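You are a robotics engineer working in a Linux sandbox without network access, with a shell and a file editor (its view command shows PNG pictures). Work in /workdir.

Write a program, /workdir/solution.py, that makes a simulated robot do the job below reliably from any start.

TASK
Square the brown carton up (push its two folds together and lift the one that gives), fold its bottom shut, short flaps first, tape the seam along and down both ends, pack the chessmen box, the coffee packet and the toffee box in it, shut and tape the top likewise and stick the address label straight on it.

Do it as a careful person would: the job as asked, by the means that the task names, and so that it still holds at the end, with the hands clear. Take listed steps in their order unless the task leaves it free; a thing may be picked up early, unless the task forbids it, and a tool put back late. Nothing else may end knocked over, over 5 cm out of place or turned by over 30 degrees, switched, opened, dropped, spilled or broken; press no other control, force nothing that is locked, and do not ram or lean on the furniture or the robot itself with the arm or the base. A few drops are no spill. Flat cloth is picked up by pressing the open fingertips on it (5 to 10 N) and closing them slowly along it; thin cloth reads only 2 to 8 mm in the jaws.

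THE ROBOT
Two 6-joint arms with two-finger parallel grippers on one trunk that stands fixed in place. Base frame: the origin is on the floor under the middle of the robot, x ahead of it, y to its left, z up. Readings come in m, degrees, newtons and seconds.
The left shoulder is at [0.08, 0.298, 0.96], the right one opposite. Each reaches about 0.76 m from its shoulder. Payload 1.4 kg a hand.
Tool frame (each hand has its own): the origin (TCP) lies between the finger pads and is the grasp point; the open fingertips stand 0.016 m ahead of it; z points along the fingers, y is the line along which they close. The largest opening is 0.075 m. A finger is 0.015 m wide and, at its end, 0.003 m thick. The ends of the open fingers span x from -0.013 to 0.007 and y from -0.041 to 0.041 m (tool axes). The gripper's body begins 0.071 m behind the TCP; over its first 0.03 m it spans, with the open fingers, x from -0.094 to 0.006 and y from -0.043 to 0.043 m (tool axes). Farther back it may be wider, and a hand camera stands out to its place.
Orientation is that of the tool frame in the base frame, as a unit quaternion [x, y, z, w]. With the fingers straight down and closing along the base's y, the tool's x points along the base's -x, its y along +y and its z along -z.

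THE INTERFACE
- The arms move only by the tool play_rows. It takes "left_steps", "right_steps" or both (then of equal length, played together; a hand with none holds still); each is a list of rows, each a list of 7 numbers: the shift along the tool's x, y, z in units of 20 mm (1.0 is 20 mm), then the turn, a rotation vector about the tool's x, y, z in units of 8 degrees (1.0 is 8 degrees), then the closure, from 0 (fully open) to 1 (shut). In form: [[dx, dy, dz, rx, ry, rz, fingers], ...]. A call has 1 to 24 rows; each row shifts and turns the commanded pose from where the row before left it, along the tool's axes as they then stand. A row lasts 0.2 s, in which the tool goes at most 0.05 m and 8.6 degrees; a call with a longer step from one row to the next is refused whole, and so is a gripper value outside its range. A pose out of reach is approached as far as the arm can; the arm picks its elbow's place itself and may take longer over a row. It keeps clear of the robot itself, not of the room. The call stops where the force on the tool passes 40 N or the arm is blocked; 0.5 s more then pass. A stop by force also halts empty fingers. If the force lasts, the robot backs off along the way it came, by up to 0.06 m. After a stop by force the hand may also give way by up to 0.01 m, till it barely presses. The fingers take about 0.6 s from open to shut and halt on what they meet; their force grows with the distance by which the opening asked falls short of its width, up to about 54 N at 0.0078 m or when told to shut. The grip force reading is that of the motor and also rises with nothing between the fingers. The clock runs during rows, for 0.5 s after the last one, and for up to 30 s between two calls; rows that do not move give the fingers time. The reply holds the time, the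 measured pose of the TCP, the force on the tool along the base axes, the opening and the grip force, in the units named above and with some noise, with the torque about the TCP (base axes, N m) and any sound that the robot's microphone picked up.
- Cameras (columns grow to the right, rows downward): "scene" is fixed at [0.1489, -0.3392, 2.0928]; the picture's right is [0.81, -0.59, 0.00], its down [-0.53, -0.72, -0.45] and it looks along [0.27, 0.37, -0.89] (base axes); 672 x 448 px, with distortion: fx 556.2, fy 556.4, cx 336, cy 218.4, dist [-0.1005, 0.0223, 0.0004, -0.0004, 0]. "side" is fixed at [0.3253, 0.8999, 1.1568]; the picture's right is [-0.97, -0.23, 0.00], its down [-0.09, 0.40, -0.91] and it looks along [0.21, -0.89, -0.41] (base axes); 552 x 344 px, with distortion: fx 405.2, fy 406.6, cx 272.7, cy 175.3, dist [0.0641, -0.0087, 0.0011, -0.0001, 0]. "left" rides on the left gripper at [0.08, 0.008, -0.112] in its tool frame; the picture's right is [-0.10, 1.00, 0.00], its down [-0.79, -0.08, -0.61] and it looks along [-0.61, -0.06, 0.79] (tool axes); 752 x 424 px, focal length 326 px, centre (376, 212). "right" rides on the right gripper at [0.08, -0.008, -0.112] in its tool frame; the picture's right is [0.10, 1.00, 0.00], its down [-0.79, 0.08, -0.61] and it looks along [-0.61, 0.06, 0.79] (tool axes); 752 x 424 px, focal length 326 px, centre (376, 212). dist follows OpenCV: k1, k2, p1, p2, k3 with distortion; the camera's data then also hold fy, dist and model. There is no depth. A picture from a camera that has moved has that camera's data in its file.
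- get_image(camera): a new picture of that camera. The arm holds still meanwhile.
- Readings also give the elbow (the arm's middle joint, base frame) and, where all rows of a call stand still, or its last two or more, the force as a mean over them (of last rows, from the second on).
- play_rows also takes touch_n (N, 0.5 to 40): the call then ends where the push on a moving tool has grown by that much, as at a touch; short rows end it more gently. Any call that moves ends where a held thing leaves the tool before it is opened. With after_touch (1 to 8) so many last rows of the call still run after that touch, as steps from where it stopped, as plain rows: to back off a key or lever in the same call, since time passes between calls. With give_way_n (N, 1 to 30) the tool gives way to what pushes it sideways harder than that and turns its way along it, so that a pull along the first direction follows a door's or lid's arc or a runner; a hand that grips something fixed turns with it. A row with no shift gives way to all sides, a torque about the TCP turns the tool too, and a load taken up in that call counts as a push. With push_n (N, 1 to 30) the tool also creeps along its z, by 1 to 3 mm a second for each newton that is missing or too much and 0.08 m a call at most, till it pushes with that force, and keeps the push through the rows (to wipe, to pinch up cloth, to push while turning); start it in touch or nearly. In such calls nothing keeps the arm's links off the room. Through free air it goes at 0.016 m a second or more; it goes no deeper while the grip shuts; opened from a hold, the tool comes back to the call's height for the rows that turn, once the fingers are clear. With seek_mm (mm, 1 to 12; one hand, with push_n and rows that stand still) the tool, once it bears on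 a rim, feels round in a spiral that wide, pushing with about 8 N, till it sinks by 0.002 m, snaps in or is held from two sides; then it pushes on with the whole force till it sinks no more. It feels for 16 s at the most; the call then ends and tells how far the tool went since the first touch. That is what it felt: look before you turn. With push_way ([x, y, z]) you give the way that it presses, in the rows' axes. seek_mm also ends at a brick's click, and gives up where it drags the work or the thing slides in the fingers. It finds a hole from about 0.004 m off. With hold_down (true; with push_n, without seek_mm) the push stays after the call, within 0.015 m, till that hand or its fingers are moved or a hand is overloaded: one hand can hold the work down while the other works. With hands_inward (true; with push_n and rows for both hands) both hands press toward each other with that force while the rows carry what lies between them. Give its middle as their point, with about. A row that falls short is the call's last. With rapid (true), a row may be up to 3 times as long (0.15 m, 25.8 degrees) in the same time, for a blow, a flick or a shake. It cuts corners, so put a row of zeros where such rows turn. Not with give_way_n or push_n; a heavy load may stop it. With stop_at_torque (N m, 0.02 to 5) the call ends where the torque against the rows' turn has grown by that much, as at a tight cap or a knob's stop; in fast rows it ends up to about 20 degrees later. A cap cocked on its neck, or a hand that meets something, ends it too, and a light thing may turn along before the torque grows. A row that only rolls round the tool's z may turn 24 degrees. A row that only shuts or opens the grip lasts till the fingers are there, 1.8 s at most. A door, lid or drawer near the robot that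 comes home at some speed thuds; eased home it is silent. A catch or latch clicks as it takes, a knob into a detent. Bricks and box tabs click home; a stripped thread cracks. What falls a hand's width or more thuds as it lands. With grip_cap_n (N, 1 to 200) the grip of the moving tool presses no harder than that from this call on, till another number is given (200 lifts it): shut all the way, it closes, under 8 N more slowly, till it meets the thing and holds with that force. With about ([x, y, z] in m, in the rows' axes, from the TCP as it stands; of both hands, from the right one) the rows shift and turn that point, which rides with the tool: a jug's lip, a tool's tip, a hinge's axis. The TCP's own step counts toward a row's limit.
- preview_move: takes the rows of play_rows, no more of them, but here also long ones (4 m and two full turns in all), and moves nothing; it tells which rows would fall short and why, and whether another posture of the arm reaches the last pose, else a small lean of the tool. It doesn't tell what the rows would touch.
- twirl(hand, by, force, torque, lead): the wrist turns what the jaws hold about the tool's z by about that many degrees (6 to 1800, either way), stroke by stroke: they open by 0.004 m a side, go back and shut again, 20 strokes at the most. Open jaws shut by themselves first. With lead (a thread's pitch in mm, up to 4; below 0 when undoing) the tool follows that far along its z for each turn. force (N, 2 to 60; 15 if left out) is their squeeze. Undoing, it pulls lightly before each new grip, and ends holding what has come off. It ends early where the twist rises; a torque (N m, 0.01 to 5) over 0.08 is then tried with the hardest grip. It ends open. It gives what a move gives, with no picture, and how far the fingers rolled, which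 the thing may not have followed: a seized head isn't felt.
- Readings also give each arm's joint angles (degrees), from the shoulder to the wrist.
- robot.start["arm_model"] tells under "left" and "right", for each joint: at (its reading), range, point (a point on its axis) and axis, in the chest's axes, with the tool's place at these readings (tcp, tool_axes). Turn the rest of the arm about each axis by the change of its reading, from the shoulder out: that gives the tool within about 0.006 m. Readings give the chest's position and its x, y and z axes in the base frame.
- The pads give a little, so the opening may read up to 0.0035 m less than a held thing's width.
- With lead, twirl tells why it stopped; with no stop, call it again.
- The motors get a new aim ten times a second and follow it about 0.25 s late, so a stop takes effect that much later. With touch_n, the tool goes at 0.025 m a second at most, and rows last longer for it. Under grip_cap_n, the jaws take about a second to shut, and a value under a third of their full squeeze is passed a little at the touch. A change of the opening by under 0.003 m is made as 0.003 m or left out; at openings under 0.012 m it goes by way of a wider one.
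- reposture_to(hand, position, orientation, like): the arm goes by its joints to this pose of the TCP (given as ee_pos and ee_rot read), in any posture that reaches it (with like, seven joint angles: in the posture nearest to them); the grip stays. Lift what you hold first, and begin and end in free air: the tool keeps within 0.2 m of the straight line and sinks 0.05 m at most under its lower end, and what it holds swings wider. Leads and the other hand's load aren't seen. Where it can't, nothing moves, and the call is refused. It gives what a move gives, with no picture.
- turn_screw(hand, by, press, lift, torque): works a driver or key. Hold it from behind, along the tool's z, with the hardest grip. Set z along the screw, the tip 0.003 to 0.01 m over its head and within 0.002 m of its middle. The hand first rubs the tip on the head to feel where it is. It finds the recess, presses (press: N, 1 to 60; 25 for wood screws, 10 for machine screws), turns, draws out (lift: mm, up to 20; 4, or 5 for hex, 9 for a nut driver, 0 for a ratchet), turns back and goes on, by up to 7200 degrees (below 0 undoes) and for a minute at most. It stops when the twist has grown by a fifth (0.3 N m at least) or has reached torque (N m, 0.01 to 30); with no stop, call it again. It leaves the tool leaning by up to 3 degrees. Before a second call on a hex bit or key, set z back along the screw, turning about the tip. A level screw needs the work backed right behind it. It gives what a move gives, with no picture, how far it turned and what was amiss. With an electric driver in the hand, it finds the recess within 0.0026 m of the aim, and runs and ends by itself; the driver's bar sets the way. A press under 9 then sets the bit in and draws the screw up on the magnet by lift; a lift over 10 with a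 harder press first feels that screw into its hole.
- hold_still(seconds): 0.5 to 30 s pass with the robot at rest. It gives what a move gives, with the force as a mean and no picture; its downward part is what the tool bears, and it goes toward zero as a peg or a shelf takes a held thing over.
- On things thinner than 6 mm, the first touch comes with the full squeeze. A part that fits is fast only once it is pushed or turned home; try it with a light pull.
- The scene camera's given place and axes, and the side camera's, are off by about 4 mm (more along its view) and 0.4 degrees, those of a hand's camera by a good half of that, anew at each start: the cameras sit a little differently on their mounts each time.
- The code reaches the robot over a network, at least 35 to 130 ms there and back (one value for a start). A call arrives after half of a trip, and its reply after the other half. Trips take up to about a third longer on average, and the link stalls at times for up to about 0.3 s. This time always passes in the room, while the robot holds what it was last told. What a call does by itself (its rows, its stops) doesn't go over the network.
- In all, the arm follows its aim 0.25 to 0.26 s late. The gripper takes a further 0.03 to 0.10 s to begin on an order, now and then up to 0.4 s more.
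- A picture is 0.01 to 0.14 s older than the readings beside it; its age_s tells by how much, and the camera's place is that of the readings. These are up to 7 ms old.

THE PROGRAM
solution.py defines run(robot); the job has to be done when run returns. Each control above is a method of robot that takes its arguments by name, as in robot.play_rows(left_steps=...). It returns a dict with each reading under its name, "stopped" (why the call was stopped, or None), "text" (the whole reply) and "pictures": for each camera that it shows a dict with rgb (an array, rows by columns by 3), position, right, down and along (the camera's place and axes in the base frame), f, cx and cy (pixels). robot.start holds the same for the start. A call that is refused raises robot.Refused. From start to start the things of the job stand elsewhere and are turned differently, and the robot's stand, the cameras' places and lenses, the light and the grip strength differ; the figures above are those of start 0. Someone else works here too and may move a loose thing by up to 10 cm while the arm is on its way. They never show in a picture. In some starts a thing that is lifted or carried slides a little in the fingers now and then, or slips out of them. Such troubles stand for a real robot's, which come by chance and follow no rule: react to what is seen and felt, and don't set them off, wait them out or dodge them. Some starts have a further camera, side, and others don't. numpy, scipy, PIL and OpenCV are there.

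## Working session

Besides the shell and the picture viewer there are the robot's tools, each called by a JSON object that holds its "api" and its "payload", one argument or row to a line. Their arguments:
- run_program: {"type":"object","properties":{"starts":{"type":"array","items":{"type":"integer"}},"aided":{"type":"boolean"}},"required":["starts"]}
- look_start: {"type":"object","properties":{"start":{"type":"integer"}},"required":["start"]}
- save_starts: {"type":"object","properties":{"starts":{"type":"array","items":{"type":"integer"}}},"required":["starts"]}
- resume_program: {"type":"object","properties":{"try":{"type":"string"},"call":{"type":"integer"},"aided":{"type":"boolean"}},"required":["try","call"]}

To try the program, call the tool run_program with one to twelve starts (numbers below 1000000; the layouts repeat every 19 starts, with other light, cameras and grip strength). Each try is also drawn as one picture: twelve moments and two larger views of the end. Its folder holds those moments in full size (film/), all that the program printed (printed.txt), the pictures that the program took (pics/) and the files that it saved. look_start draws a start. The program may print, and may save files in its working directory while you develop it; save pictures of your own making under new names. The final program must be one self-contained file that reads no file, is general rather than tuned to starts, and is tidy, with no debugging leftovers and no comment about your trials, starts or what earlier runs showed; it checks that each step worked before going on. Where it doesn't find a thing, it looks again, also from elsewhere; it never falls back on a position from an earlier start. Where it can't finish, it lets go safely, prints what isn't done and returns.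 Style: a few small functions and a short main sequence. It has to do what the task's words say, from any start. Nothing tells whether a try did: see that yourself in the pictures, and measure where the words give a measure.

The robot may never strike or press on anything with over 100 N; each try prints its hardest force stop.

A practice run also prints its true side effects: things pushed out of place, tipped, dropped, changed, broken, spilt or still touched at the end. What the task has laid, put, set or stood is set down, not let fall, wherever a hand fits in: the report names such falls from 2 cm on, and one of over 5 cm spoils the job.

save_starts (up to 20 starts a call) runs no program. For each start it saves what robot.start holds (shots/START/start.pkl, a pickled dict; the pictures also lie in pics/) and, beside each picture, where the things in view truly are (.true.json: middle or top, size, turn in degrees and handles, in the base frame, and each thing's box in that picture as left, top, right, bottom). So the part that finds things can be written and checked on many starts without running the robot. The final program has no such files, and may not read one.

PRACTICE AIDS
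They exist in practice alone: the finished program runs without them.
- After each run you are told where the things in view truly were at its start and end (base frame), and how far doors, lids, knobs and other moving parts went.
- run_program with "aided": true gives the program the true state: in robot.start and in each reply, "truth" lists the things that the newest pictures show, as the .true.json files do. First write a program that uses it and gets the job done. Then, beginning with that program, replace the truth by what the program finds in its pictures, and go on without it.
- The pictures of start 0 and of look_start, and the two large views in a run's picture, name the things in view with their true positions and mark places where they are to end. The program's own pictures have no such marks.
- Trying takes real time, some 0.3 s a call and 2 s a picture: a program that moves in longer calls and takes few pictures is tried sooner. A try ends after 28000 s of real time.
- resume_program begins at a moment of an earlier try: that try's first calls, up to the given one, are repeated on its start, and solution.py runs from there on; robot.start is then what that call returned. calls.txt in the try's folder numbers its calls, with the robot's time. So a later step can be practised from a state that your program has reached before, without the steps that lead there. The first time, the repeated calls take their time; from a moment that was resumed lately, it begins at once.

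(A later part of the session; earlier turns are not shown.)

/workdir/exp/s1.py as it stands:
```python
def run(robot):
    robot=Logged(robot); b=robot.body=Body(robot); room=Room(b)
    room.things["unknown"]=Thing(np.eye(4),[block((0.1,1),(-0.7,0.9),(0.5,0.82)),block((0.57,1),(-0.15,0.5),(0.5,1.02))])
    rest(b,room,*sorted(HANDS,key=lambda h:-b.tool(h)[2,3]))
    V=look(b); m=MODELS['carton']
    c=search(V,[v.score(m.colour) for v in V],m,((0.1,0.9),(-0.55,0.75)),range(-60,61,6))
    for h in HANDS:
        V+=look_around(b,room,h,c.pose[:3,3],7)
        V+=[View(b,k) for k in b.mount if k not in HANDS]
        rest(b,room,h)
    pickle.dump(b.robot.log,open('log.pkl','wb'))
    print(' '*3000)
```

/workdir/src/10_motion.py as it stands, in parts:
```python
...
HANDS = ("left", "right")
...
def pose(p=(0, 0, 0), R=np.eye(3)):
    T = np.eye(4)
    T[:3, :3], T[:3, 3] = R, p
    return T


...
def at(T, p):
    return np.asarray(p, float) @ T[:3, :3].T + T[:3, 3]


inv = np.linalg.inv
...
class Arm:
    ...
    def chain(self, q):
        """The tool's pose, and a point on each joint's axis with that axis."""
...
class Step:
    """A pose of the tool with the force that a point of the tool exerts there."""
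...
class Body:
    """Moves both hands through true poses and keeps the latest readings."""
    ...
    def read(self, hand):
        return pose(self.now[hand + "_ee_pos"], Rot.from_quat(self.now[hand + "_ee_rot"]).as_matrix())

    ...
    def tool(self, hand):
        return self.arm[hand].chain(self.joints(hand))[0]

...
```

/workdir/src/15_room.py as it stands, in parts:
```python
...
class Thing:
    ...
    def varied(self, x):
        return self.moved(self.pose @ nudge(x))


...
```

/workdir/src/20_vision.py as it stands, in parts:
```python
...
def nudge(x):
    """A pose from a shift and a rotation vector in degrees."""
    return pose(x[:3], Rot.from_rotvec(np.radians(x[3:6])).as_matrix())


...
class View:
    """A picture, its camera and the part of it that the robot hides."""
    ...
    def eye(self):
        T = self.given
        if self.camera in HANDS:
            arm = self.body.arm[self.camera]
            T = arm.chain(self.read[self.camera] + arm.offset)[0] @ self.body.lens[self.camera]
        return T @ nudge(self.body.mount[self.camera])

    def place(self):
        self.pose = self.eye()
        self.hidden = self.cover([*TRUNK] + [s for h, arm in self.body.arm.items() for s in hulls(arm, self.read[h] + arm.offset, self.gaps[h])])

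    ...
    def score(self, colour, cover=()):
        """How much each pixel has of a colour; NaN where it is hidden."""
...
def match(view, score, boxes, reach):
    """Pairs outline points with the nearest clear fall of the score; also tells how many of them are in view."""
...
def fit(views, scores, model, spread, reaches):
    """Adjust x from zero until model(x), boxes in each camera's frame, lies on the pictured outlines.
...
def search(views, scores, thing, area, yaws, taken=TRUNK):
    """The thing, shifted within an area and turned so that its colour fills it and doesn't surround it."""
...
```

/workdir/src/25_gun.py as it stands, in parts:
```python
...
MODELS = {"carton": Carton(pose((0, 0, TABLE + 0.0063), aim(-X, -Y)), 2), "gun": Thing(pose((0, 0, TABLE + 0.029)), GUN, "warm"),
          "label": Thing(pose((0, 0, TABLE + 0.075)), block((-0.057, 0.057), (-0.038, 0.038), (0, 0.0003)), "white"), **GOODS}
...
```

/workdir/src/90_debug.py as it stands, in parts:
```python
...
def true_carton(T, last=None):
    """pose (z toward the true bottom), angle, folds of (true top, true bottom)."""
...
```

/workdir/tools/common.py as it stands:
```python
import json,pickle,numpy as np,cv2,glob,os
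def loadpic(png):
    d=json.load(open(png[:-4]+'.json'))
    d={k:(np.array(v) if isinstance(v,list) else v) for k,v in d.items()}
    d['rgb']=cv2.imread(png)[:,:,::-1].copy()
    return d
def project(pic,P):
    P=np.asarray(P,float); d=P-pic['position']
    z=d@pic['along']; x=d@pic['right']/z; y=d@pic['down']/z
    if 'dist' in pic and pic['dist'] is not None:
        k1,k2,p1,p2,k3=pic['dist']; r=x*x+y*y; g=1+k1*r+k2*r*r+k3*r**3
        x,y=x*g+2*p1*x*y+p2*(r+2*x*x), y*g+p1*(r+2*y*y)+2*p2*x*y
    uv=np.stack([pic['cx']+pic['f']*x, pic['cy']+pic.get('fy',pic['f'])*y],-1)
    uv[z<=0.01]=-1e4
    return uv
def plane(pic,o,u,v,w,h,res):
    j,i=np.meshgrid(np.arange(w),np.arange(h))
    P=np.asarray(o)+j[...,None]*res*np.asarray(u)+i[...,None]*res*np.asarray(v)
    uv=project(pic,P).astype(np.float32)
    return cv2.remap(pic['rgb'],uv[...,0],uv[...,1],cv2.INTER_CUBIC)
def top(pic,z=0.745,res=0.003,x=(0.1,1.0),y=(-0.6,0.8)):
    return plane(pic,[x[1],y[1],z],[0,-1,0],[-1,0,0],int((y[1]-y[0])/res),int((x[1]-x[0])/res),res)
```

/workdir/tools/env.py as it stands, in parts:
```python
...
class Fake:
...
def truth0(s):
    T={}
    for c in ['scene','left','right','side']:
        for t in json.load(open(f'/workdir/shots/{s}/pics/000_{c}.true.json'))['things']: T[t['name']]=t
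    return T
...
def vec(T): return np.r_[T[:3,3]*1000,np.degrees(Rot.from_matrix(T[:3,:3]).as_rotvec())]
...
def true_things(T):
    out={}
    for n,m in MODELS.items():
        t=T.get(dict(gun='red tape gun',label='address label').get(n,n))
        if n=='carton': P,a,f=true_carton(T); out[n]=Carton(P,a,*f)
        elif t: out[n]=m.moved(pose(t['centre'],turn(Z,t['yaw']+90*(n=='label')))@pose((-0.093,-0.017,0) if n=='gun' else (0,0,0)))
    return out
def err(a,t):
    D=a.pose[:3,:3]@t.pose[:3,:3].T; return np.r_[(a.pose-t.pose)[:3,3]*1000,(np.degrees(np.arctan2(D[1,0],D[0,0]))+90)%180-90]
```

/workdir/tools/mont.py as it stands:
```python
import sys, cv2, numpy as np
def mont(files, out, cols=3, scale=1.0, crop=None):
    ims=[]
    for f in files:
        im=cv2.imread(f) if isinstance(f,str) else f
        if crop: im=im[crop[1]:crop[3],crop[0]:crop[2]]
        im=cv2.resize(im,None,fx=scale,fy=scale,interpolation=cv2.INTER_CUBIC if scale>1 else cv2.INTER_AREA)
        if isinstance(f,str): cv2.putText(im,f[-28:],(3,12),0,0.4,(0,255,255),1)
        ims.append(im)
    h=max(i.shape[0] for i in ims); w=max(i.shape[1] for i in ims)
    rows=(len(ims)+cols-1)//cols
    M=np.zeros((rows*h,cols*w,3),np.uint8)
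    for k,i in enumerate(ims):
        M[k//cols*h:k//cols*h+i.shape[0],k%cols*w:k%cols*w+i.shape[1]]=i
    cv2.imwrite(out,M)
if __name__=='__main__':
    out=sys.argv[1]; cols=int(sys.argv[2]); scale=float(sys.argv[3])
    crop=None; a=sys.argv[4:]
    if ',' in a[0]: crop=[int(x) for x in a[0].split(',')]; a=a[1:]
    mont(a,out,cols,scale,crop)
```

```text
truly, at the start (base frame, m): brown carton middle [0.311, 0.161, 0.742], turned -43.0 degrees; chessmen box middle [0.506, -0.302, 0.761], turned -9.0 degrees; brown carton inside top [0.28, 0.129, 0.818], turned -43.0 degrees; coffee packet middle [0.605, -0.117, 0.76], turned -26.0 degrees; toffee box middle [0.466, -0.136, 0.757], turned -14.0 degrees; address label middle [0.257, -0.204, 0.815], turned -85.0 degrees; label feeder middle [0.283, -0.202, 0.777], turned -85.0 degrees; brown carton back bottom flap middle [0.359, -0.006, 0.751], turned to 0.0 degrees (shut 90.0, open 0.0); brown carton front bottom flap middle [0.25, 0.096, 0.742], turned to 0.0 degrees (shut 90.0, open 0.0); brown carton back wall middle [0.42, 0.058, 0.751], turned to 178.0 degrees (shut 90.0, open 0.0); brown carton left bottom flap middle [0.227, 0.123, 0.748], turned to 0.0 degrees (shut 90.0, open 0.0); brown carton left wall middle [0.285, 0.185, 0.748], turned to 2.0 degrees (shut 90.0, open 0.0); brown carton back top flap middle [0.481, 0.123, 0.751], turned to 0.0 degrees (shut 90.0, open 0.0); brown carton front top flap middle [0.372, 0.226, 0.742], turned to 0.0 degrees (shut 90.0, open 0.0); brown carton left top flap middle [0.343, 0.247, 0.748], turned to 0.0 degrees (shut 90.0, open 0.0); leaflet middle [0.694, 0.161, 0.873], turned -87.0 degrees
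truly, at the end (base frame, m): brown carton middle [0.311, 0.161, 0.742], turned -43.0 degrees; chessmen box middle [0.506, -0.302, 0.761], turned -9.0 degrees; brown carton inside top [0.28, 0.129, 0.818], turned -43.0 degrees; coffee packet middle [0.605, -0.117, 0.76], turned -26.0 degrees; toffee box middle [0.466, -0.136, 0.757], turned -14.0 degrees; address label middle [0.257, -0.204, 0.815], turned -85.0 degrees; label feeder middle [0.283, -0.202, 0.777], turned -85.0 degrees; red tape gun middle [0.4, 0.515, 0.769], turned 28.0 degrees; brown carton left top flap middle [0.343, 0.247, 0.748], turned to 0.0 degrees (shut 90.0, open 0.0); brown carton front top flap middle [0.372, 0.226, 0.742], turned to 0.0 degrees (shut 90.0, open 0.0); brown carton left wall middle [0.285, 0.185, 0.748], turned to 2.0 degrees (shut 90.0, open 0.0); brown carton right bottom flap middle [0.387, -0.028, 0.744], turned to -0.0 degrees (shut 90.0, open 0.0); brown carton back bottom flap middle [0.359, -0.006, 0.751], turned to 0.0 degrees (shut 90.0, open 0.0); brown carton left bottom flap middle [0.227, 0.123, 0.748], turned to 0.0 degrees (shut 90.0, open 0.0)
truly, parts that move: brown carton back bottom flap turns from 90 (shut) to 0 (open) degrees: 0 at the start, 0 to 0 on the way, 0 at the end; brown carton front bottom flap turns from 90 (shut) to 0 (open) degrees: 0 at the start, 0 to 0 on the way, 0 at the end; brown carton back wall turns from 90 (shut) to 0 (open) degrees: 178 at the start, 178 to 178 on the way, 178 at the end; brown carton left bottom flap turns from 90 (shut) to 0 (open) degrees: 0 at the start, 0 to 0 on the way, 0 at the end; brown carton left wall turns from 90 (shut) to 0 (open) degrees: 2 at the start, 2 to 2 on the way, 2 at the end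; brown carton back top flap turns from 90 (shut) to 0 (open) degrees: 0 at the start, 0 to 0 on the way, 0 at the end; brown carton front top flap turns from 90 (shut) to 0 (open) degrees: 0 at the start, 0 to 0 on the way, 0 at the end; brown carton left top flap turns from 90 (shut) to 0 (open) degrees: 0 at the start, 0 to 0 on the way, 0 at the end

start 8: the program ran to its end; ended at 95 s after 47 calls; force stops 0; side effects: none; picture: runs/068_start8/film.png
truly, at the start (base frame, m): brown carton middle [0.545, 0.235, 0.742], turned -107.0 degrees; chessmen box middle [0.688, -0.228, 0.761], turned 63.0 degrees; brown carton inside top [0.502, 0.248, 0.818], turned -107.0 degrees; coffee packet middle [0.535, -0.287, 0.76], turned -176.0 degrees; toffee box middle [0.671, 0.063, 0.757], turned 94.0 degrees; address label middle [0.444, -0.13, 0.815], turned -82.0 degrees; brown carton back bottom flap middle [0.415, 0.118, 0.751], turned to 0.0 degrees (shut 90.0, open 0.0); brown carton right bottom flap middle [0.408, 0.083, 0.744], turned to -0.0 degrees (shut 90.0, open 0.0); brown carton front bottom flap middle [0.46, 0.261, 0.742], turned to 0.0 degrees (shut 90.0, open 0.0); brown carton back wall middle [0.5, 0.091, 0.751], turned to 178.0 degrees (shut 90.0, open 0.0); brown carton left bottom flap middle [0.474, 0.293, 0.748], turned to 0.0 degrees (shut 90.0, open 0.0); brown carton left wall middle [0.555, 0.268, 0.748], turned to 2.0 degrees (shut 90.0, open 0.0); brown carton back top flap middle [0.585, 0.065, 0.751], turned to 0.0 degrees (shut 90.0, open 0.0); brown carton front top flap middle [0.629, 0.208, 0.742], turned to 0.0 degrees (shut 90.0, open 0.0); brown carton left top flap middle [0.636, 0.243, 0.748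], turned to 0.0 degrees (shut 90.0, open 0.0); label feeder middle [0.47, -0.126, 0.777], turned -82.0 degrees
truly, at the end (base frame, m): brown carton middle [0.545, 0.235, 0.742], turned -107.0 degrees; chessmen box middle [0.688, -0.228, 0.761], turned 63.0 degrees; brown carton inside top [0.502, 0.248, 0.818], turned -107.0 degrees; coffee packet middle [0.535, -0.287, 0.76], turned -176.0 degrees; toffee box middle [0.671, 0.063, 0.757], turned 94.0 degrees; address label middle [0.444, -0.13, 0.815], turned -82.0 degrees; red tape gun middle [0.483, 0.481, 0.769], turned 8.0 degrees; brown carton left bottom flap middle [0.474, 0.293, 0.748], turned to 0.0 degrees (shut 90.0, open 0.0); label feeder middle [0.47, -0.126, 0.777], turned -82.0 degrees; brown carton front bottom flap middle [0.46, 0.261, 0.742], turned to 0.0 degrees (shut 90.0, open 0.0); brown carton left wall middle [0.555, 0.268, 0.748], turned to 2.0 degrees (shut 90.0, open 0.0); brown carton back bottom flap middle [0.415, 0.118, 0.751], turned to 0.0 degrees (shut 90.0, open 0.0)
truly, parts that move: brown carton back bottom flap turns from 90 (shut) to 0 (open) degrees: 0 at the start, 0 to 0 on the way, 0 at the end; brown carton right bottom flap turns from 90 (shut) to 0 (open) degrees: -0 at the start, -0 to -0 on the way, -0 at the end; brown carton front bottom flap turns from 90 (shut) to 0 (open) degrees: 0 at the start, 0 to 0 on the way, 0 at the end; brown carton back wall turns from 90 (shut) to 0 (open) degrees: 178 at the start, 178 to 178 on the way, 178 at the end; brown carton left bottom flap turns from 90 (shut) to 0 (open) degrees: 0 at the start, 0 to 0 on the way, 0 at the end; brown carton left wall turns from 90 (shut) to 0 (open) degrees: 2 at the start, 2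 to 2 on the way, 2 at the end; brown carton back top flap turns from 90 (shut) to 0 (open) degrees: 0 at the start, 0 to 0 on the way, 0 at the end; brown carton front top flap turns from 90 (shut) to 0 (open) degrees: 0 at the start, 0 to 0 on the way, 0 at the end

start 11: the program ran to its end; ended at 96 s after 46 calls; force stops 0; side effects: none; picture: runs/068_start11/film.png
truly, at the start (base frame, m): brown carton middle [0.525, 0.29, 0.742], turned -90.0 degrees; chessmen box middle [0.776, -0.11, 0.761], turned -76.0 degrees; brown carton inside top [0.48, 0.29, 0.818], turned -90.0 degrees; coffee packet middle [0.633, -0.195, 0.76], turned -89.0 degrees; toffee box middle [0.748, 0.07, 0.757], turned -9.0 degrees; address label middle [0.455, -0.155, 0.815], turned -90.0 degrees; brown carton front bottom flap middle [0.436, 0.29, 0.742], turned to 0.0 degrees (shut 90.0, open 0.0); brown carton left bottom flap middle [0.44, 0.325, 0.748], turned to 0.0 degrees (shut 90.0, open 0.0); brown carton back bottom flap middle [0.436, 0.14, 0.751], turned to 0.0 degrees (shut 90.0, open 0.0); brown carton right bottom flap middle [0.44, 0.105, 0.744], turned to -0.0 degrees (shut 90.0, open 0.0); brown carton left wall middle [0.525, 0.325, 0.748], turned to 2.0 degrees (shut 90.0, open 0.0); brown carton back wall middle [0.525, 0.14, 0.751], turned to 178.0 degrees (shut 90.0, open 0.0); brown carton right wall middle [0.525, 0.105, 0.744], turned to 2.0 degrees (shut 90.0, open 0.0); label feeder middle [0.481, -0.155, 0.777], turned -90.0 degrees; brown carton left top flap middle [0.61, 0.325, 0.748], turned to 0.0 degrees (shut 90.0, open 0.0); brown carton front top flap middle [0.614, 0.29, 0.742], turned to 0.0 degrees (shut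 90.0, open 0.0)
truly, at the end (base frame, m): brown carton middle [0.525, 0.29, 0.742], turned -90.0 degrees; chessmen box middle [0.776, -0.11, 0.761], turned -76.0 degrees; brown carton inside top [0.48, 0.29, 0.818], turned -90.0 degrees; coffee packet middle [0.633, -0.195, 0.76], turned -89.0 degrees; toffee box middle [0.748, 0.07, 0.757], turned -9.0 degrees; address label middle [0.455, -0.155, 0.815], turned -90.0 degrees; brown carton left bottom flap middle [0.44, 0.325, 0.748], turned to 0.0 degrees (shut 90.0, open 0.0); label feeder middle [0.481, -0.155, 0.777], turned -90.0 degrees; brown carton front bottom flap middle [0.436, 0.29, 0.742], turned to 0.0 degrees (shut 90.0, open 0.0); brown carton left wall middle [0.525, 0.325, 0.748], turned to 2.0 degrees (shut 90.0, open 0.0); red tape gun middle [0.604, 0.539, 0.769], turned 10.0 degrees
truly, parts that move: brown carton front bottom flap turns from 90 (shut) to 0 (open) degrees: 0 at the start, 0 to 0 on the way, 0 at the end; brown carton left bottom flap turns from 90 (shut) to 0 (open) degrees: 0 at the start, 0 to 0 on the way, 0 at the end; brown carton back bottom flap turns from 90 (shut) to 0 (open) degrees: 0 at the start, 0 to 0 on the way, 0 at the end; brown carton right bottom flap turns from 90 (shut) to 0 (open) degrees: -0 at the start, -0 to -0 on the way, -0 at the end; brown carton left wall turns from 90 (shut) to 0 (open) degrees: 2 at the start, 2 to 2 on the way, 2 at the end; brown carton back wall turns from 90 (shut) to 0 (open) degrees: 178 at the start, 178 to 178 on the way, 178 at the end; brown carton right wall turns from 90 (shut) to 0 (open) degrees: 2 at the start, 2 to 2 on the way, 2 at the end; brown carton left top flap turns from 90 (shut) to 0 (open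) degrees: 0 at the start, 0 to 0 on the way, 0 at the end

start 13: the program ran to its end; ended at 86 s after 47 calls; force stops 0; side effects: none; picture: runs/068_start13/film.png
truly, at the start (base frame, m): brown carton middle [0.458, 0.29, 0.742], turned -99.0 degrees; chessmen box middle [0.437, -0.001, 0.761], turned 173.0 degrees; brown carton inside top [0.414, 0.297, 0.818], turned -99.0 degrees; coffee packet middle [0.569, -0.125, 0.76], turned 24.0 degrees; toffee box middle [0.449, -0.171, 0.757], turned 67.0 degrees; address label middle [0.256, -0.09, 0.815], turned -79.0 degrees; brown carton back bottom flap middle [0.346, 0.156, 0.751], turned to 0.0 degrees (shut 90.0, open 0.0); brown carton front bottom flap middle [0.37, 0.304, 0.742], turned to 0.0 degrees (shut 90.0, open 0.0); brown carton right bottom flap middle [0.345, 0.12, 0.744], turned to -0.0 degrees (shut 90.0, open 0.0); brown carton left bottom flap middle [0.38, 0.338, 0.748], turned to 0.0 degrees (shut 90.0, open 0.0); brown carton back wall middle [0.434, 0.142, 0.751], turned to 178.0 degrees (shut 90.0, open 0.0); brown carton left wall middle [0.464, 0.324, 0.748], turned to 2.0 degrees (shut 90.0, open 0.0); brown carton back top flap middle [0.522, 0.127, 0.751], turned to 0.0 degrees (shut 90.0, open 0.0); brown carton front top flap middle [0.546, 0.275, 0.742], turned to 0.0 degrees (shut 90.0, open 0.0); brown carton left top flap middle [0.548, 0.311, 0.748], turned to 0.0 degrees (shut 90.0, open 0.0); label feeder middle [0.281, -0.085, 0.777], turned -79.0 degrees
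truly, at the end (base frame, m): brown carton middle [0.458, 0.29, 0.742], turned -99.0 degrees; chessmen box middle [0.437, -0.001, 0.761], turned 173.0 degrees; brown carton inside top [0.414, 0.297, 0.818], turned -99.0 degrees; coffee packet middle [0.569, -0.125, 0.76], turned 24.0 degrees; toffee box middle [0.449, -0.171, 0.757], turned 67.0 degrees; address label middle [0.256, -0.09, 0.815], turned -79.0 degrees; brown carton left bottom flap middle [0.38, 0.338, 0.748], turned to 0.0 degrees (shut 90.0, open 0.0); red tape gun middle [0.448, 0.586, 0.769], turned 2.0 degrees; brown carton front bottom flap middle [0.37, 0.304, 0.742], turned to 0.0 degrees (shut 90.0, open 0.0); label feeder middle [0.281, -0.085, 0.777], turned -79.0 degrees; brown carton left wall middle [0.464, 0.324, 0.748], turned to 2.0 degrees (shut 90.0, open 0.0); brown carton left top flap middle [0.548, 0.311, 0.748], turned to 0.0 degrees (shut 90.0, open 0.0); brown carton back bottom flap middle [0.346, 0.156, 0.751], turned to 0.0 degrees (shut 90.0, open 0.0); brown carton front top flap middle [0.546, 0.275, 0.742], turned to 0.0 degrees (shut 90.0, open 0.0); brown carton right bottom flap middle [0.345, 0.12, 0.744], turned to -0.0 degrees (shut 90.0, open 0.0); brown carton back wall middle [0.434, 0.142, 0.751], turned to 178.0 degrees (shut 90.0, open 0.0)
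truly, parts that move: brown carton back bottom flap turns from 90 (shut) to 0 (open) degrees: 0 at the start, 0 to 0 on the way, 0 at the end; brown carton front bottom flap turns from 90 (shut) to 0 (open) degrees: 0 at the start, 0 to 0 on the way, 0 at the end; brown carton right bottom flap turns from 90 (shut) to 0 (open) degrees: -0 at the start, -0 to -0 on the way, -0 at the end; brown carton left bottom flap turns from 90 (shut) to 0 (open) degrees: 0 at the start, 0 to 0 on the way, 0 at the end; brown carton back wall turns from 90 (shut) to 0 (open) degrees: 178 at the start, 178 to 178 on the way, 178 at the end; brown carton left wall turns from 90 (shut) to 0 (open) degrees: 2 at the start, 2 to 2 on the way, 2 at the end; brown carton back top flap turns from 90 (shut) to 0 (open) degrees: 0 at the start, 0 to 0 on the way, 0 at the end; brown carton front top flap turns from 90 (shut) to 0 (open) degrees: 0 at the start, 0 to 0 on the way, 0 at the end

start 14: the program ran to its end; ended at 93 s after 46 calls; force stops 0; side effects: none; picture: runs/068_start14/film.png
truly, at the start (base frame, m): chessmen box middle [0.469, -0.153, 0.761], turned 91.0 degrees; brown carton inside top [0.313, 0.205, 0.818], turned -103.0 degrees; coffee packet middle [0.48, -0.323, 0.76], turned 38.0 degrees; toffee box middle [0.509, 0.021, 0.757], turned -3.0 degrees; address label middle [0.23, -0.177, 0.815], turned -94.0 degrees; label feeder middle [0.256, -0.178, 0.777], turned -94.0 degrees; brown carton left wall middle [0.364, 0.229, 0.748], turned to 2.0 degrees (shut 90.0, open 0.0); brown carton left bottom flap middle [0.282, 0.249, 0.748], turned to 0.0 degrees (shut 90.0, open 0.0); brown carton left top flap middle [0.447, 0.21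, 0.748], turned to 0.0 degrees (shut 90.0, open 0.0); brown carton front bottom flap middle [0.27, 0.215, 0.742], turned to 0.0 degrees (shut 90.0, open 0.0); brown carton front top flap middle [0.443, 0.175, 0.742], turned to 0.0 degrees (shut 90.0, open 0.0); brown carton right wall middle [0.314, 0.015, 0.744], turned to 2.0 degrees (shut 90.0, open 0.0); brown carton right top flap middle [0.397, -0.004, 0.744], turned to -0.0 degrees (shut 90.0, open 0.0); brown carton back wall middle [0.322, 0.049, 0.751], turned to 178.0 degrees (shut 90.0, open 0.0); brown carton back top flap middle [0.408, 0.029, 0.751], turned to 0.0 degrees (shut 90.0, open 0.0); brown carton back bottom flap middle [0.236, 0.07, 0.751], turned to 0.0 degrees (shut 90.0, open 0.0)
truly, at the end (base frame, m): chessmen box middle [0.469, -0.153, 0.761], turned 91.0 degrees; brown carton inside top [0.313, 0.205, 0.818], turned -103.0 degrees; coffee packet middle [0.48, -0.323, 0.76], turned 38.0 degrees; toffee box middle [0.509, 0.021, 0.757], turned -3.0 degrees; address label middle [0.23, -0.177, 0.815], turned -94.0 degrees; red tape gun middle [0.357, 0.451, 0.769], turned 10.0 degrees; label feeder middle [0.256, -0.178, 0.777], turned -94.0 degrees; brown carton left bottom flap middle [0.282, 0.249, 0.748], turned to 0.0 degrees (shut 90.0, open 0.0); brown carton left wall middle [0.364, 0.229, 0.748], turned to 2.0 degrees (shut 90.0, open 0.0); brown carton front bottom flap middle [0.27, 0.215, 0.742], turned to 0.0 degrees (shut 90.0, open 0.0); brown carton left top flap middle [0.447, 0.21, 0.748], turned to 0.0 degrees (shut 90.0, open 0.0); brown carton front top flap middle [0.443, 0.175, 0.742], turned to 0.0 degrees (shut 90.0, open 0.0); brown carton right top flap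 middle [0.397, -0.004, 0.744], turned to -0.0 degrees (shut 90.0, open 0.0); brown carton right wall middle [0.314, 0.015, 0.744], turned to 2.0 degrees (shut 90.0, open 0.0)
truly, parts that move: brown carton left wall turns from 90 (shut) to 0 (open) degrees: 2 at the start, 2 to 2 on the way, 2 at the end; brown carton left bottom flap turns from 90 (shut) to 0 (open) degrees: 0 at the start, 0 to 0 on the way, 0 at the end; brown carton left top flap turns from 90 (shut) to 0 (open) degrees: 0 at the start, 0 to 0 on the way, 0 at the end; brown carton front bottom flap turns from 90 (shut) to 0 (open) degrees: 0 at the start, 0 to 0 on the way, 0 at the end; brown carton front top flap turns from 90 (shut) to 0 (open) degrees: 0 at the start, 0 to 0 on the way, 0 at the end; brown carton right wall turns from 90 (shut) to 0 (open) degrees: 2 at the start, 2 to 2 on the way, 2 at the end; brown carton right top flap turns from 90 (shut) to 0 (open) degrees: -0 at the start, -0 to -0 on the way, -0 at the end; brown carton back wall turns from 90 (shut) to 0 (open) degrees: 178 at the start, 178 to 178 on the way, 178 at the end

start 16: the program ran to its end; ended at 109 s after 49 calls; force stops 0; side effects: none; picture: runs/068_start16/film.png
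truly, at the start (base frame, m): brown carton middle [0.425, 0.19, 0.742], turned -90.0 degrees; chessmen box middle [0.528, -0.234, 0.761], turned 90.0 degrees; brown carton inside top [0.38, 0.19, 0.818], turned -90.0 degrees; coffee packet middle [0.655, -0.317, 0.76], turned -19.0 degrees; toffee box middle [0.601, 0.009, 0.757], turned 64.0 degrees; address label middle [0.355, -0.255, 0.815], turned -90.0 degrees; brown carton front bottom flap middle [0.336, 0.19, 0.742], turned to 0.0 degrees (shut 90.0, open 0.0); brown carton back bottom flap middle [0.336, 0.04, 0.751], turned to 0.0 degrees (shut 90.0, open 0.0); brown carton left bottom flap middle [0.34, 0.225, 0.748], turned to 0.0 degrees (shut 90.0, open 0.0); brown carton right bottom flap middle [0.34, 0.005, 0.744], turned to -0.0 degrees (shut 90.0, open 0.0); brown carton back wall middle [0.425, 0.04, 0.751], turned to 178.0 degrees (shut 90.0, open 0.0); brown carton left wall middle [0.425, 0.225, 0.748], turned to 2.0 degrees (shut 90.0, open 0.0); brown carton right wall middle [0.425, 0.005, 0.744], turned to 2.0 degrees (shut 90.0, open 0.0); brown carton front top flap middle [0.514, 0.19, 0.742], turned to 0.0 degrees (shut 90.0, open 0.0); brown carton back top flap middle [0.514, 0.04, 0.751], turned to 0.0 degrees (shut 90.0, open 0.0); brown carton left top flap middle [0.51, 0.225, 0.748], turned to 0.0 degrees (shut 90.0, open 0.0)
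truly, at the end (base frame, m): brown carton middle [0.425, 0.19, 0.742], turned -90.0 degrees; chessmen box middle [0.528, -0.234, 0.761], turned 90.0 degrees; brown carton inside top [0.38, 0.19, 0.818], turned -90.0 degrees; coffee packet middle [0.655, -0.317, 0.76], turned -19.0 degrees; toffee box middle [0.601, 0.009, 0.757], turned 64.0 degrees; address label middle [0.355, -0.255, 0.815], turned -90.0 degrees; label feeder middle [0.381, -0.255, 0.777], turned -90.0 degrees; red tape gun middle [0.504, 0.439, 0.769], turned 10.0 degrees; brown carton left bottom flap middle [0.34, 0.225, 0.748], turned to 0.0 degrees (shut 90.0, open 0.0); brown carton left wall middle [0.425, 0.225, 0.748], turned to 2.0 degrees (shut 90.0, open 0.0); brown carton front bottom flap middle [0.336, 0.19, 0.742], turned to 0.0 degrees (shut 90.0, open 0.0); brown carton left top flap middle [0.51, 0.225, 0.748], turned to 0.0 degrees (shut 90.0, open 0.0); brown carton right bottom flap middle [0.34, 0.005, 0.744], turned to -0.0 degrees (shut 90.0, open 0.0)
truly, parts that move: brown carton front bottom flap turns from 90 (shut) to 0 (open) degrees: 0 at the start, 0 to 0 on the way, 0 at the end; brown carton back bottom flap turns from 90 (shut) to 0 (open) degrees: 0 at the start, 0 to 0 on the way, 0 at the end; brown carton left bottom flap turns from 90 (shut) to 0 (open) degrees: 0 at the start, 0 to 0 on the way, 0 at the end; brown carton right bottom flap turns from 90 (shut) to 0 (open) degrees: -0 at the start, -0 to -0 on the way, -0 at the end; brown carton back wall turns from 90 (shut) to 0 (open) degrees: 178 at the start, 178 to 178 on the way, 178 at the end; brown carton left wall turns from 90 (shut) to 0 (open) degrees: 2 at the start, 2 to 2 on the way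, 2 at the end; brown carton right wall turns from 90 (shut) to 0 (open) degrees: 2 at the start, 2 to 2 on the way, 2 at the end; brown carton front top flap turns from 90 (shut) to 0 (open) degrees: 0 at the start, 0 to 0 on the way, 0 at the end
```

```bash
cd /workdir
cat >> tools/env.py <<'E'
def runviews(d,b=None):
    """Views of a whole run's pictures."""
    d='/workdir/runs/'+d; s=int(d.split('start')[1]); b=b or Body(Fake(s%19)); out=[]; T=truth0(s%19)
    files=sorted(glob.glob(d+'/pics/*.png'),key=lambda f:int(os.path.basename(f).split('_')[0]))
    L=pickle.load(open(d+'/log.pkl','rb')); files=files[-sum(r['name']=='get_image' for r in L):]
    for r in L:
        if 'left_ee_pos' in r: b.now=r
        if r['name']=='get_image':
            f=files.pop(0); b.picture=lambda c:loadpic(f); out.append(View(b,r['args']['camera'])); out[-1].file=f
            T.update({t['name']:t for t in r.get('truth') or []})
    return b,out,T
E
cat >> src/27_look.py <<'E'


WHOLE_TABLE = ((0.1, 0.9), (-0.55, 0.8))


def slide(thing, normal=Z, shift=0.02, spin=10):
    """The spread of a thing's pose where it can only slide and turn in a plane."""
    across = np.abs(normal @ thing.pose[:3, :3]).round()
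    return np.r_[0.001 + shift * (1 - across), 0.3 + spin * across]


def calibrate(b, views, carton):
    """Find the joints' offsets and the cameras' true seats from pictures of the flat carton."""
    cameras = list(b.mount)
    seats = [[0.003] * 3 + [0.25] * 3 if c in HANDS else [0.004, 0.004, 0.008] + [0.4] * 3 for c in cameras]
    spread = np.r_[slide(carton) * [1, 0.2, 1, 0.2, 1, 0.2], [0.01] * 9, [2.5] * 12, np.ravel(seats)]

    def model(x):
        b.arm["left"].offset, b.arm["right"].offset, *seats = x[15:].reshape(-1, 6)
        b.mount = dict(zip(cameras, seats))
        boxes = carton.varied(x).boxes()
        return [at(inv(view.eye()), boxes) for view in views]

    x, met, sd = fit(views, [v.score("brown") for v in views], model, spread, (0.05, 0.04, 0.025, 0.015, 0.008, 0.005, 0.003, 0.003))
    for view in views:
        view.place()
    b.goal = {h: Step(b.tool(h)) for h in HANDS}
    return carton.varied(x), met, sd
E
cat > tools/t3.py <<'E'
exec(open('/workdir/tools/env.py').read())
import time
np.set_printoptions(precision=1); C={}
for s in (0,1,2,3,4,5,7,8,11,13,14,16):
    b,V,T=runviews(f'068_start{s}'); TT=true_things(T); t0=time.time(); m=MODELS['carton']
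    c=search(V[:4],[v.score(m.colour) for v in V[:4]],m,WHOLE_TABLE,range(-60,61,6))
    c,met,sd=calibrate(b,V,c); C[s]=({h:b.arm[h].offset for h in HANDS},b.mount)
    print(s,round(met,2),err(c,TT['carton']),*[b.arm[h].offset for h in HANDS],*[b.mount[h][:3]*1000 for h in HANDS],round(time.time()-t0))
np.set_printoptions(precision=2); print(sd[15:27],sd[27:].reshape(-1,6)*[1000,1000,1000,1,1,1])
pickle.dump(C,open('/workdir/v/cal68.pkl','wb'))
E
python3 tools/t3.py
```

```text
0 0.88 [-8.6  8.3  0.1  0.2] [-1.2  0.3  0.6  0.9 -0.8 -5.8] [ 0.8  0.4 -0.2 -0.4  0.4  2.4] [-0.1  0.1 -3.9] [-3.6 -1.4  0.6] 3
1 0.81 [-10.4   0.5  -0.   -0.9] [-0.6  0.2  0.3  1.5 -1.1 -0.3] [-1.4  0.9 -0.1  2.5 -1.6  1.6] [ 3.2  0.5 -1.7] [-1.6 -2.  -3. ] 3
2 0.81 [-8.8 11.9  0.   0.6] [-1.5  1.1  0.4  2.7  1.3 -1.3] [ 0.2  0.8  0.  -0.2 -2.5  0.9] [ 1.6 -3.2 -2.1] [-2.5 -1.4 -0.2] 3
3 0.8 [11.5 -1.7  0.   0.1] [-0.1  0.2 -0.6 -2.8 -1.  -1.4] [ 0.2  1.  -1.  -2.9  1.3 -1.8] [-0.7  1.   1.6] [-1.3  0.9 -2.6] 3
4 0.88 [-4.2  8.   0.   1.3] [-2.   0.8  0.3  0.3 -0.5  1. ] [ 2.4 -0.1  0.  -2.2  3.5  3. ] [ 0.8  1.2 -2.7] [-0.9 -3.   1.5] 3
5 0.86 [-1.6  8.3  0.   0.5] [ 0.5  0.3 -0.8  0.7  3.3 -3.3] [ 1.1 -0.   0.1 -2.7 -0.2 -3.2] [ 0.9 -0.5  4.3] [-0.8 -0.6  6.2] 3
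7 0.77 [ 6.4 -0.3 -0.1 -1.2] [ 1.4  0.2 -0.4 -2.4  2.  -2.6] [-2.1 -0.   0.8 -0.2 -2.5  1.3] [ 0.5 -0.6  0.5] [1.2 0.2 3.1] 3
8 0.86 [-12.    6.5   0.1   0.2] [-0.6 -0.1  0.4  2.6  0.2 -1.8] [ 0.5  1.1 -0.8  1.7 -0.5 -0.5] [ 2.  -1.6 -2.9] [-3.4  0.8  1. ] 3
11 0.88 [ 9.2 -2.4 -0.  -0.6] [-0.1 -0.2  0.  -3.1 -0.9 -2.7] [-0.8  0.3 -0.3 -1.4 -1.  -1.6] [-0.6 -1.7 -3.6] [ 2.9 -0.1 -3.8] 3
13 0.81 [-4.3 -6.4  0.  -1.2] [ 0.7 -0.1  0.2 -0.5  0.1 -0.1] [-0.1  1.  -0.8  2.4  2.2 -2.3] [ 0.2  0.2 -2.7] [-0.4 -4.4  1.7] 3
14 0.77 [ 3.8 -7.3  0.1 -1.4] [ 1.9  1.2 -0.6 -2.6  0.6  2.9] [-0.5  0.4  0.3  0.7  2.4 -1.2] [ 1.7  1.  -4.1] [ 0.8 -3.1  0.8] 3
16 0.82 [-4.5  2.  -0.  -0.2] [-2.   0.2  0.3 -0.  -3.6 -2.9] [-1.4  0.9 -0.3  1.3 -3.4 -1.4] [ 1.9  0.6 -4.6] [-0.4 -1.  -5.4] 3
[0.09 0.15 0.16 0.12 0.04 0.28 0.07 0.12 0.15 0.11 0.04 0.26] [[3.68 3.67 2.5  0.15 0.15 0.17]
 [0.79 0.73 0.54 0.09 0.16 0.2 ]
 [0.97 0.92 0.55 0.12 0.17 0.2 ]
 [2.64 1.91 1.67 0.13 0.18 0.18]]
```

```bash
cd /workdir && cat > tools/t4.py <<'E'
exec(open('/workdir/tools/env.py').read())
C=pickle.load(open('/workdir/v/cal68.pkl','rb')); D={}
for s in C:
    b,V,T=runviews(f'068_start{s}'); c=true_things(T)['carton']
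    for h in HANDS: b.arm[h].offset=C[s][0][h]
    b.mount=C[s][1]
    for v in V:
        if v.camera in HANDS:
            v.place(); sc=v.score('brown'); B=c.boxes(); mod=lambda x:[at(inv(v.pose@nudge(x)),B)]
            x,met,sd=fit([v],[sc],mod,np.array([.01]*3+[.7]*3),(.02,.012,.006,.003,.003))
            (w,n,t,r),_=match(v,sc,mod(x)[0],0.003)
            D.setdefault((s,v.camera),[]).append(dict(q=v.read[v.camera],true=v.pose@nudge(x),given=v.given,P=w@B.reshape(-1,3),n=n,t=t,met=met,sd=sd,f=v.focal,c=v.centre,lens=b.lens[v.camera]))
pickle.dump(D,open('/workdir/v/cal68b.pkl','wb'))
E
python3 tools/t4.py; cat > tools/t5.py <<'E'
exec(open('/workdir/tools/env.py').read())
from scipy.optimize import least_squares
np.set_printoptions(precision=1)
D=pickle.load(open('/workdir/v/cal68b.pkl','rb'))
for d in D[3,'left']:
    Tt,Tg=d['true']@inv(d['lens']),d['given']@inv(d['lens'])
    print(d['q'].round(),len(d['n']),round(d['met'],2),'tip',(Tt-Tg)[:3,3]*1000,'rot',vec(Tt@inv(Tg))[3:])
for (s,h),L in list(D.items())[:16]:
    A=Body(Fake(s)).arm[h]
    def f(x,sp):
        x=x*sp; out=[]
        for d in L:
            M=pose(x[12:15]/1000)@A.chain(d['q']+x[:6])[0]@d['lens']@nudge(x[6:12]*[.001,.001,.001,1,1,1])
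            a=at(inv(M),d['P']); out.append(((a[:,:2]/a[:,2:]*d['f']+d['c']-d['t'])*d['n']).sum(1))
        return np.concatenate(out)
    o=[]
    for base in (0,15):
        sp=np.r_[[3]*6,[3]*3,[.3]*3,[base]*3]
        r=least_squares(lambda x:np.r_[f(x,sp),x],np.zeros(15),loss='soft_l1'); x=r.x*sp; o+=[round(np.abs(r.fun[:-15]).mean(),2),x[:6]]+[x[12:]]*(base>0)
    print(s,h[0],*o)
E
python3 tools/t5.py
```

```text
[-38.   1. 101.  73.  82. -58.] 118 0.83 tip [-0.1  7.2  1.6] rot [ 1.2 -3.5 -1.4]
[-23. -14. 154.  19.  43.  78.] 70 0.98 tip [-1.8  5.3  6.4] rot [ 1.4 -4.1 -0.7]
[ 94. -21. 151.  59. 148. -61.] 113 0.86 tip [-10.8  -6.2  -3.1] rot [-1.8  1.4 -0.1]
[ 43. -14. 146.  20. 114. -99.] 93 0.82 tip [-6.  -9.5  4.9] rot [-1.8 -1.1 -1.6]
[  65.   37.   89.   74.  135. -100.] 101 1.0 tip [-7.9 -4.1 -8.6] rot [-2.4  0.2  0.2]
[-27.  37.  92.  77.  42.   9.] 136 0.98 tip [ 0.2  5.2 -3.6] rot [ 1.  -4.6 -0.4]
[-42.   9. 131.  55.  33.  91.] 132 0.92 tip [-4.6  7.   0.8] rot [ 2.5 -4.1 -0.5]
[ 32. -44. 138.  54.  95.  54.] 114 0.92 tip [-3.1 -7.   9.3] rot [-1.8 -3.1 -1.5]
0 r 0.86 [-0.2  0.5 -0.  -0.6  0.4  2.1] 0.71 [ 0.4  0.5 -0.1 -0.6  0.5  2.3] [ 4.3 -5.3  0.2]
0 l 1.37 [-0.4  0.2 -1.2  2.4 -0.9 -5.5] 0.83 [-1.  -0.1  1.1  0.5 -0.8 -6. ] [ 9.6 -7.  -1.1]
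1 r 2.18 [-2.3  0.8 -0.1  1.9 -1.7  0.9] 0.88 [-0.1  1.   0.2  2.  -1.5  1.6] [17.7 -7.1  2.6]
1 l 1.55 [-1.4 -0.4 -1.   3.  -1.1 -0.3] 0.87 [-0.7  0.1  0.6  1.3 -1.1  0.3] [10.  -0.3  0.2]
2 r 1.2 [-1.4  0.8  0.3 -0.2 -2.6  0.4] 0.7 [-0.4  1.1  0.2 -0.6 -2.4  0.7] [ 4.  -8.7  3. ]
2 l 2.73 [-0.8  0.4 -2.1  5.3  1.  -0.6] 1.02 [ 0.2  0.5  0.6  3.   1.1 -0.2] [17.  -1.8 -1. ]
3 r 1.41 [ 1.2  0.7  0.4 -3.9  1.5 -1.2] 0.76 [-0.   1.  -0.5 -3.6  1.2 -1.9] [-14.    1.5   2.8]
3 l 2.11 [ 0.3 -0.4  2.3 -5.1 -0.7 -0.8] 1.03 [-0.4  0.6 -0.6 -3.  -1.  -1.5] [-12.8   0.6   2.7]
4 r 1.27 [ 1.5 -0.8  1.  -2.5  3.5  3.1] 0.69 [ 1.1  0.   0.5 -2.8  3.5  3. ] [-6.6 -2.4  3.4]
4 l 1.5 [-0.7  0.5 -0.8  1.3 -0.6  1.6] 0.88 [-0.4  0.4  0.6  0.3 -0.6  1.3] [ 7.5 -0.2 -1. ]
5 r 1.15 [ 0.7 -0.3  0.6 -2.5 -0.1 -3.5] 0.73 [-0.6  0.9 -0.2 -2.9 -0.2 -4.1] [-14.3   1.2   3.8]
5 l 1.01 [ 2.1 -0.4 -1.6  1.7  3.3 -2.3] 0.72 [ 0.5  0.3 -0.3  0.2  3.3 -3.6] [ 2.3 -8.8  1. ]
7 r 1.08 [-1.4  0.8  0.2  0.2 -2.5  0.8] 0.89 [-0.1  0.2  0.9 -0.3 -2.5  1.7] [ 9.6 -9.6  1.2]
7 l 1.86 [ 1.6  0.   1.  -3.5  2.  -1.5] 0.88 [ 0.1  0.2 -0.1 -2.7  2.  -2.6] [-10.8  -6.7   0.7]
8 r 0.94 [-0.8  1.  -0.7  1.4 -0.8 -1. ] 0.55 [ 0.3  0.4 -0.6  1.9 -0.6 -0.4] [10.9 -5.1 -5. ]
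8 l 2.39 [-0.3 -0.2 -1.1  3.5  0.3 -1.8] 0.91 [-0.3  0.1  1.3  1.6  0.2 -1.7] [14.9 -3.   3.4]
```

```bash
cd /workdir && cat > tools/t5.py <<'E'
exec(open('/workdir/tools/env.py').read())
from scipy.optimize import least_squares
np.set_printoptions(precision=1)
D=pickle.load(open('/workdir/v/cal68b.pkl','rb')); R=[];XS=[]
def res(d,M,k=1): a=at(inv(M),d['P']); return ((a[:,:2]/a[:,2:]*d['f']*k+d['c']-d['t'])*d['n']).sum(1)
for (s,h),L in D.items():
    A=Body(Fake(s)).arm[h]
    def grav(q):
        T,p,a=A.chain(q); cm=[(p[1]+p[2])/2,(p[2]+p[3])/2,p[4],at(T,(-0.044,0,-0.1))]; m=[1.4,1.0,0.8,0.7]
        return np.array([sum(np.cross(c-p[j],-9.8*mm*Z)@a[j] for c,mm in list(zip(cm,m))[j-1:]) for j in (1,2,3,4)])
    for d in L: d['g']=grav(d['q'])
    def f(x,sp):
        x=x*sp
        return np.concatenate([res(d,pose(x[12:15]/1000)@A.chain(d['q']+x[:6]+np.r_[0,x[15:19]*d['g'],0])[0]@d['lens']@nudge(x[6:12]*[.001,.001,.001,1,1,1]),1+x[20]/100)+x[19] for d in L])
    o=[np.median(np.abs(np.concatenate([res(d,d['true']) for d in L])))]
    for g,e,k in ((0,0,0),(0,1,0),(0,1,1),(.5,1,1)):
        sp=np.r_[[3]*6,[3]*3,[.3]*3,[15]*3,[g]*4,e,k]
        r=least_squares(lambda x:np.r_[f(x,sp),x],np.zeros(21),loss='soft_l1'); x=r.x*sp; o+=[np.median(np.abs(r.fun[:-21]))]
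    R.append(o); XS.append(x)
np.set_printoptions(precision=2); print(np.mean(R,0)); print(np.mean(XS,0)); print(np.std(XS,0))
# residual by place on the carton
import collections; E=collections.defaultdict(list)
for (s,h),L in D.items():
    P=true_carton(runviews(f'068_start{s}')[2])[0] if h=='right' else P
    for d in L:
        p=at(inv(P),d['P']); r=res(d,d['true'])*at(inv(d['true']),d['P'])[:,2]/326*1000
        for a,e in zip(p,r): E[('L' if a[0]<-0.183 else 'R' if a[0]>0.183 else 'l' if a[0]<-0.18 else 'r' if a[0]>0.18 else 'near' if a[2]>0.11 else 'far' if a[2]<-0.11 else 'in')].append(e)
print({k:np.percentile(v,(25,50,75)).round(1).tolist() for k,v in E.items()})
E
python3 tools/t5.py
```

```text
[0.31 0.59 0.58 0.57 0.47]
[-0.09 -0.33  0.57 -0.5  -0.09 -0.84 -0.25 -1.01  0.55 -0.26  0.07  0.07  3.28 -2.68 -0.22  0.07 -0.04  0.48 -0.05  0.02 -0.65]
[0.6  0.83 1.04 2.31 1.84 2.26 1.88 2.12 6.11 0.27 0.18 0.18 9.96 3.65 5.32 0.05 0.28 0.41 0.8  0.62 1.18]
{'far': [-0.0, 0.0, 0.0], 'R': [-0.5, -0.0, 0.0], 'r': [-0.0, 0.0, 0.6], 'near': [-0.6, -0.0, 0.5], 'L': [-0.0, 0.0, 0.0], 'l': [-0.0, 0.0, 0.5]}
```

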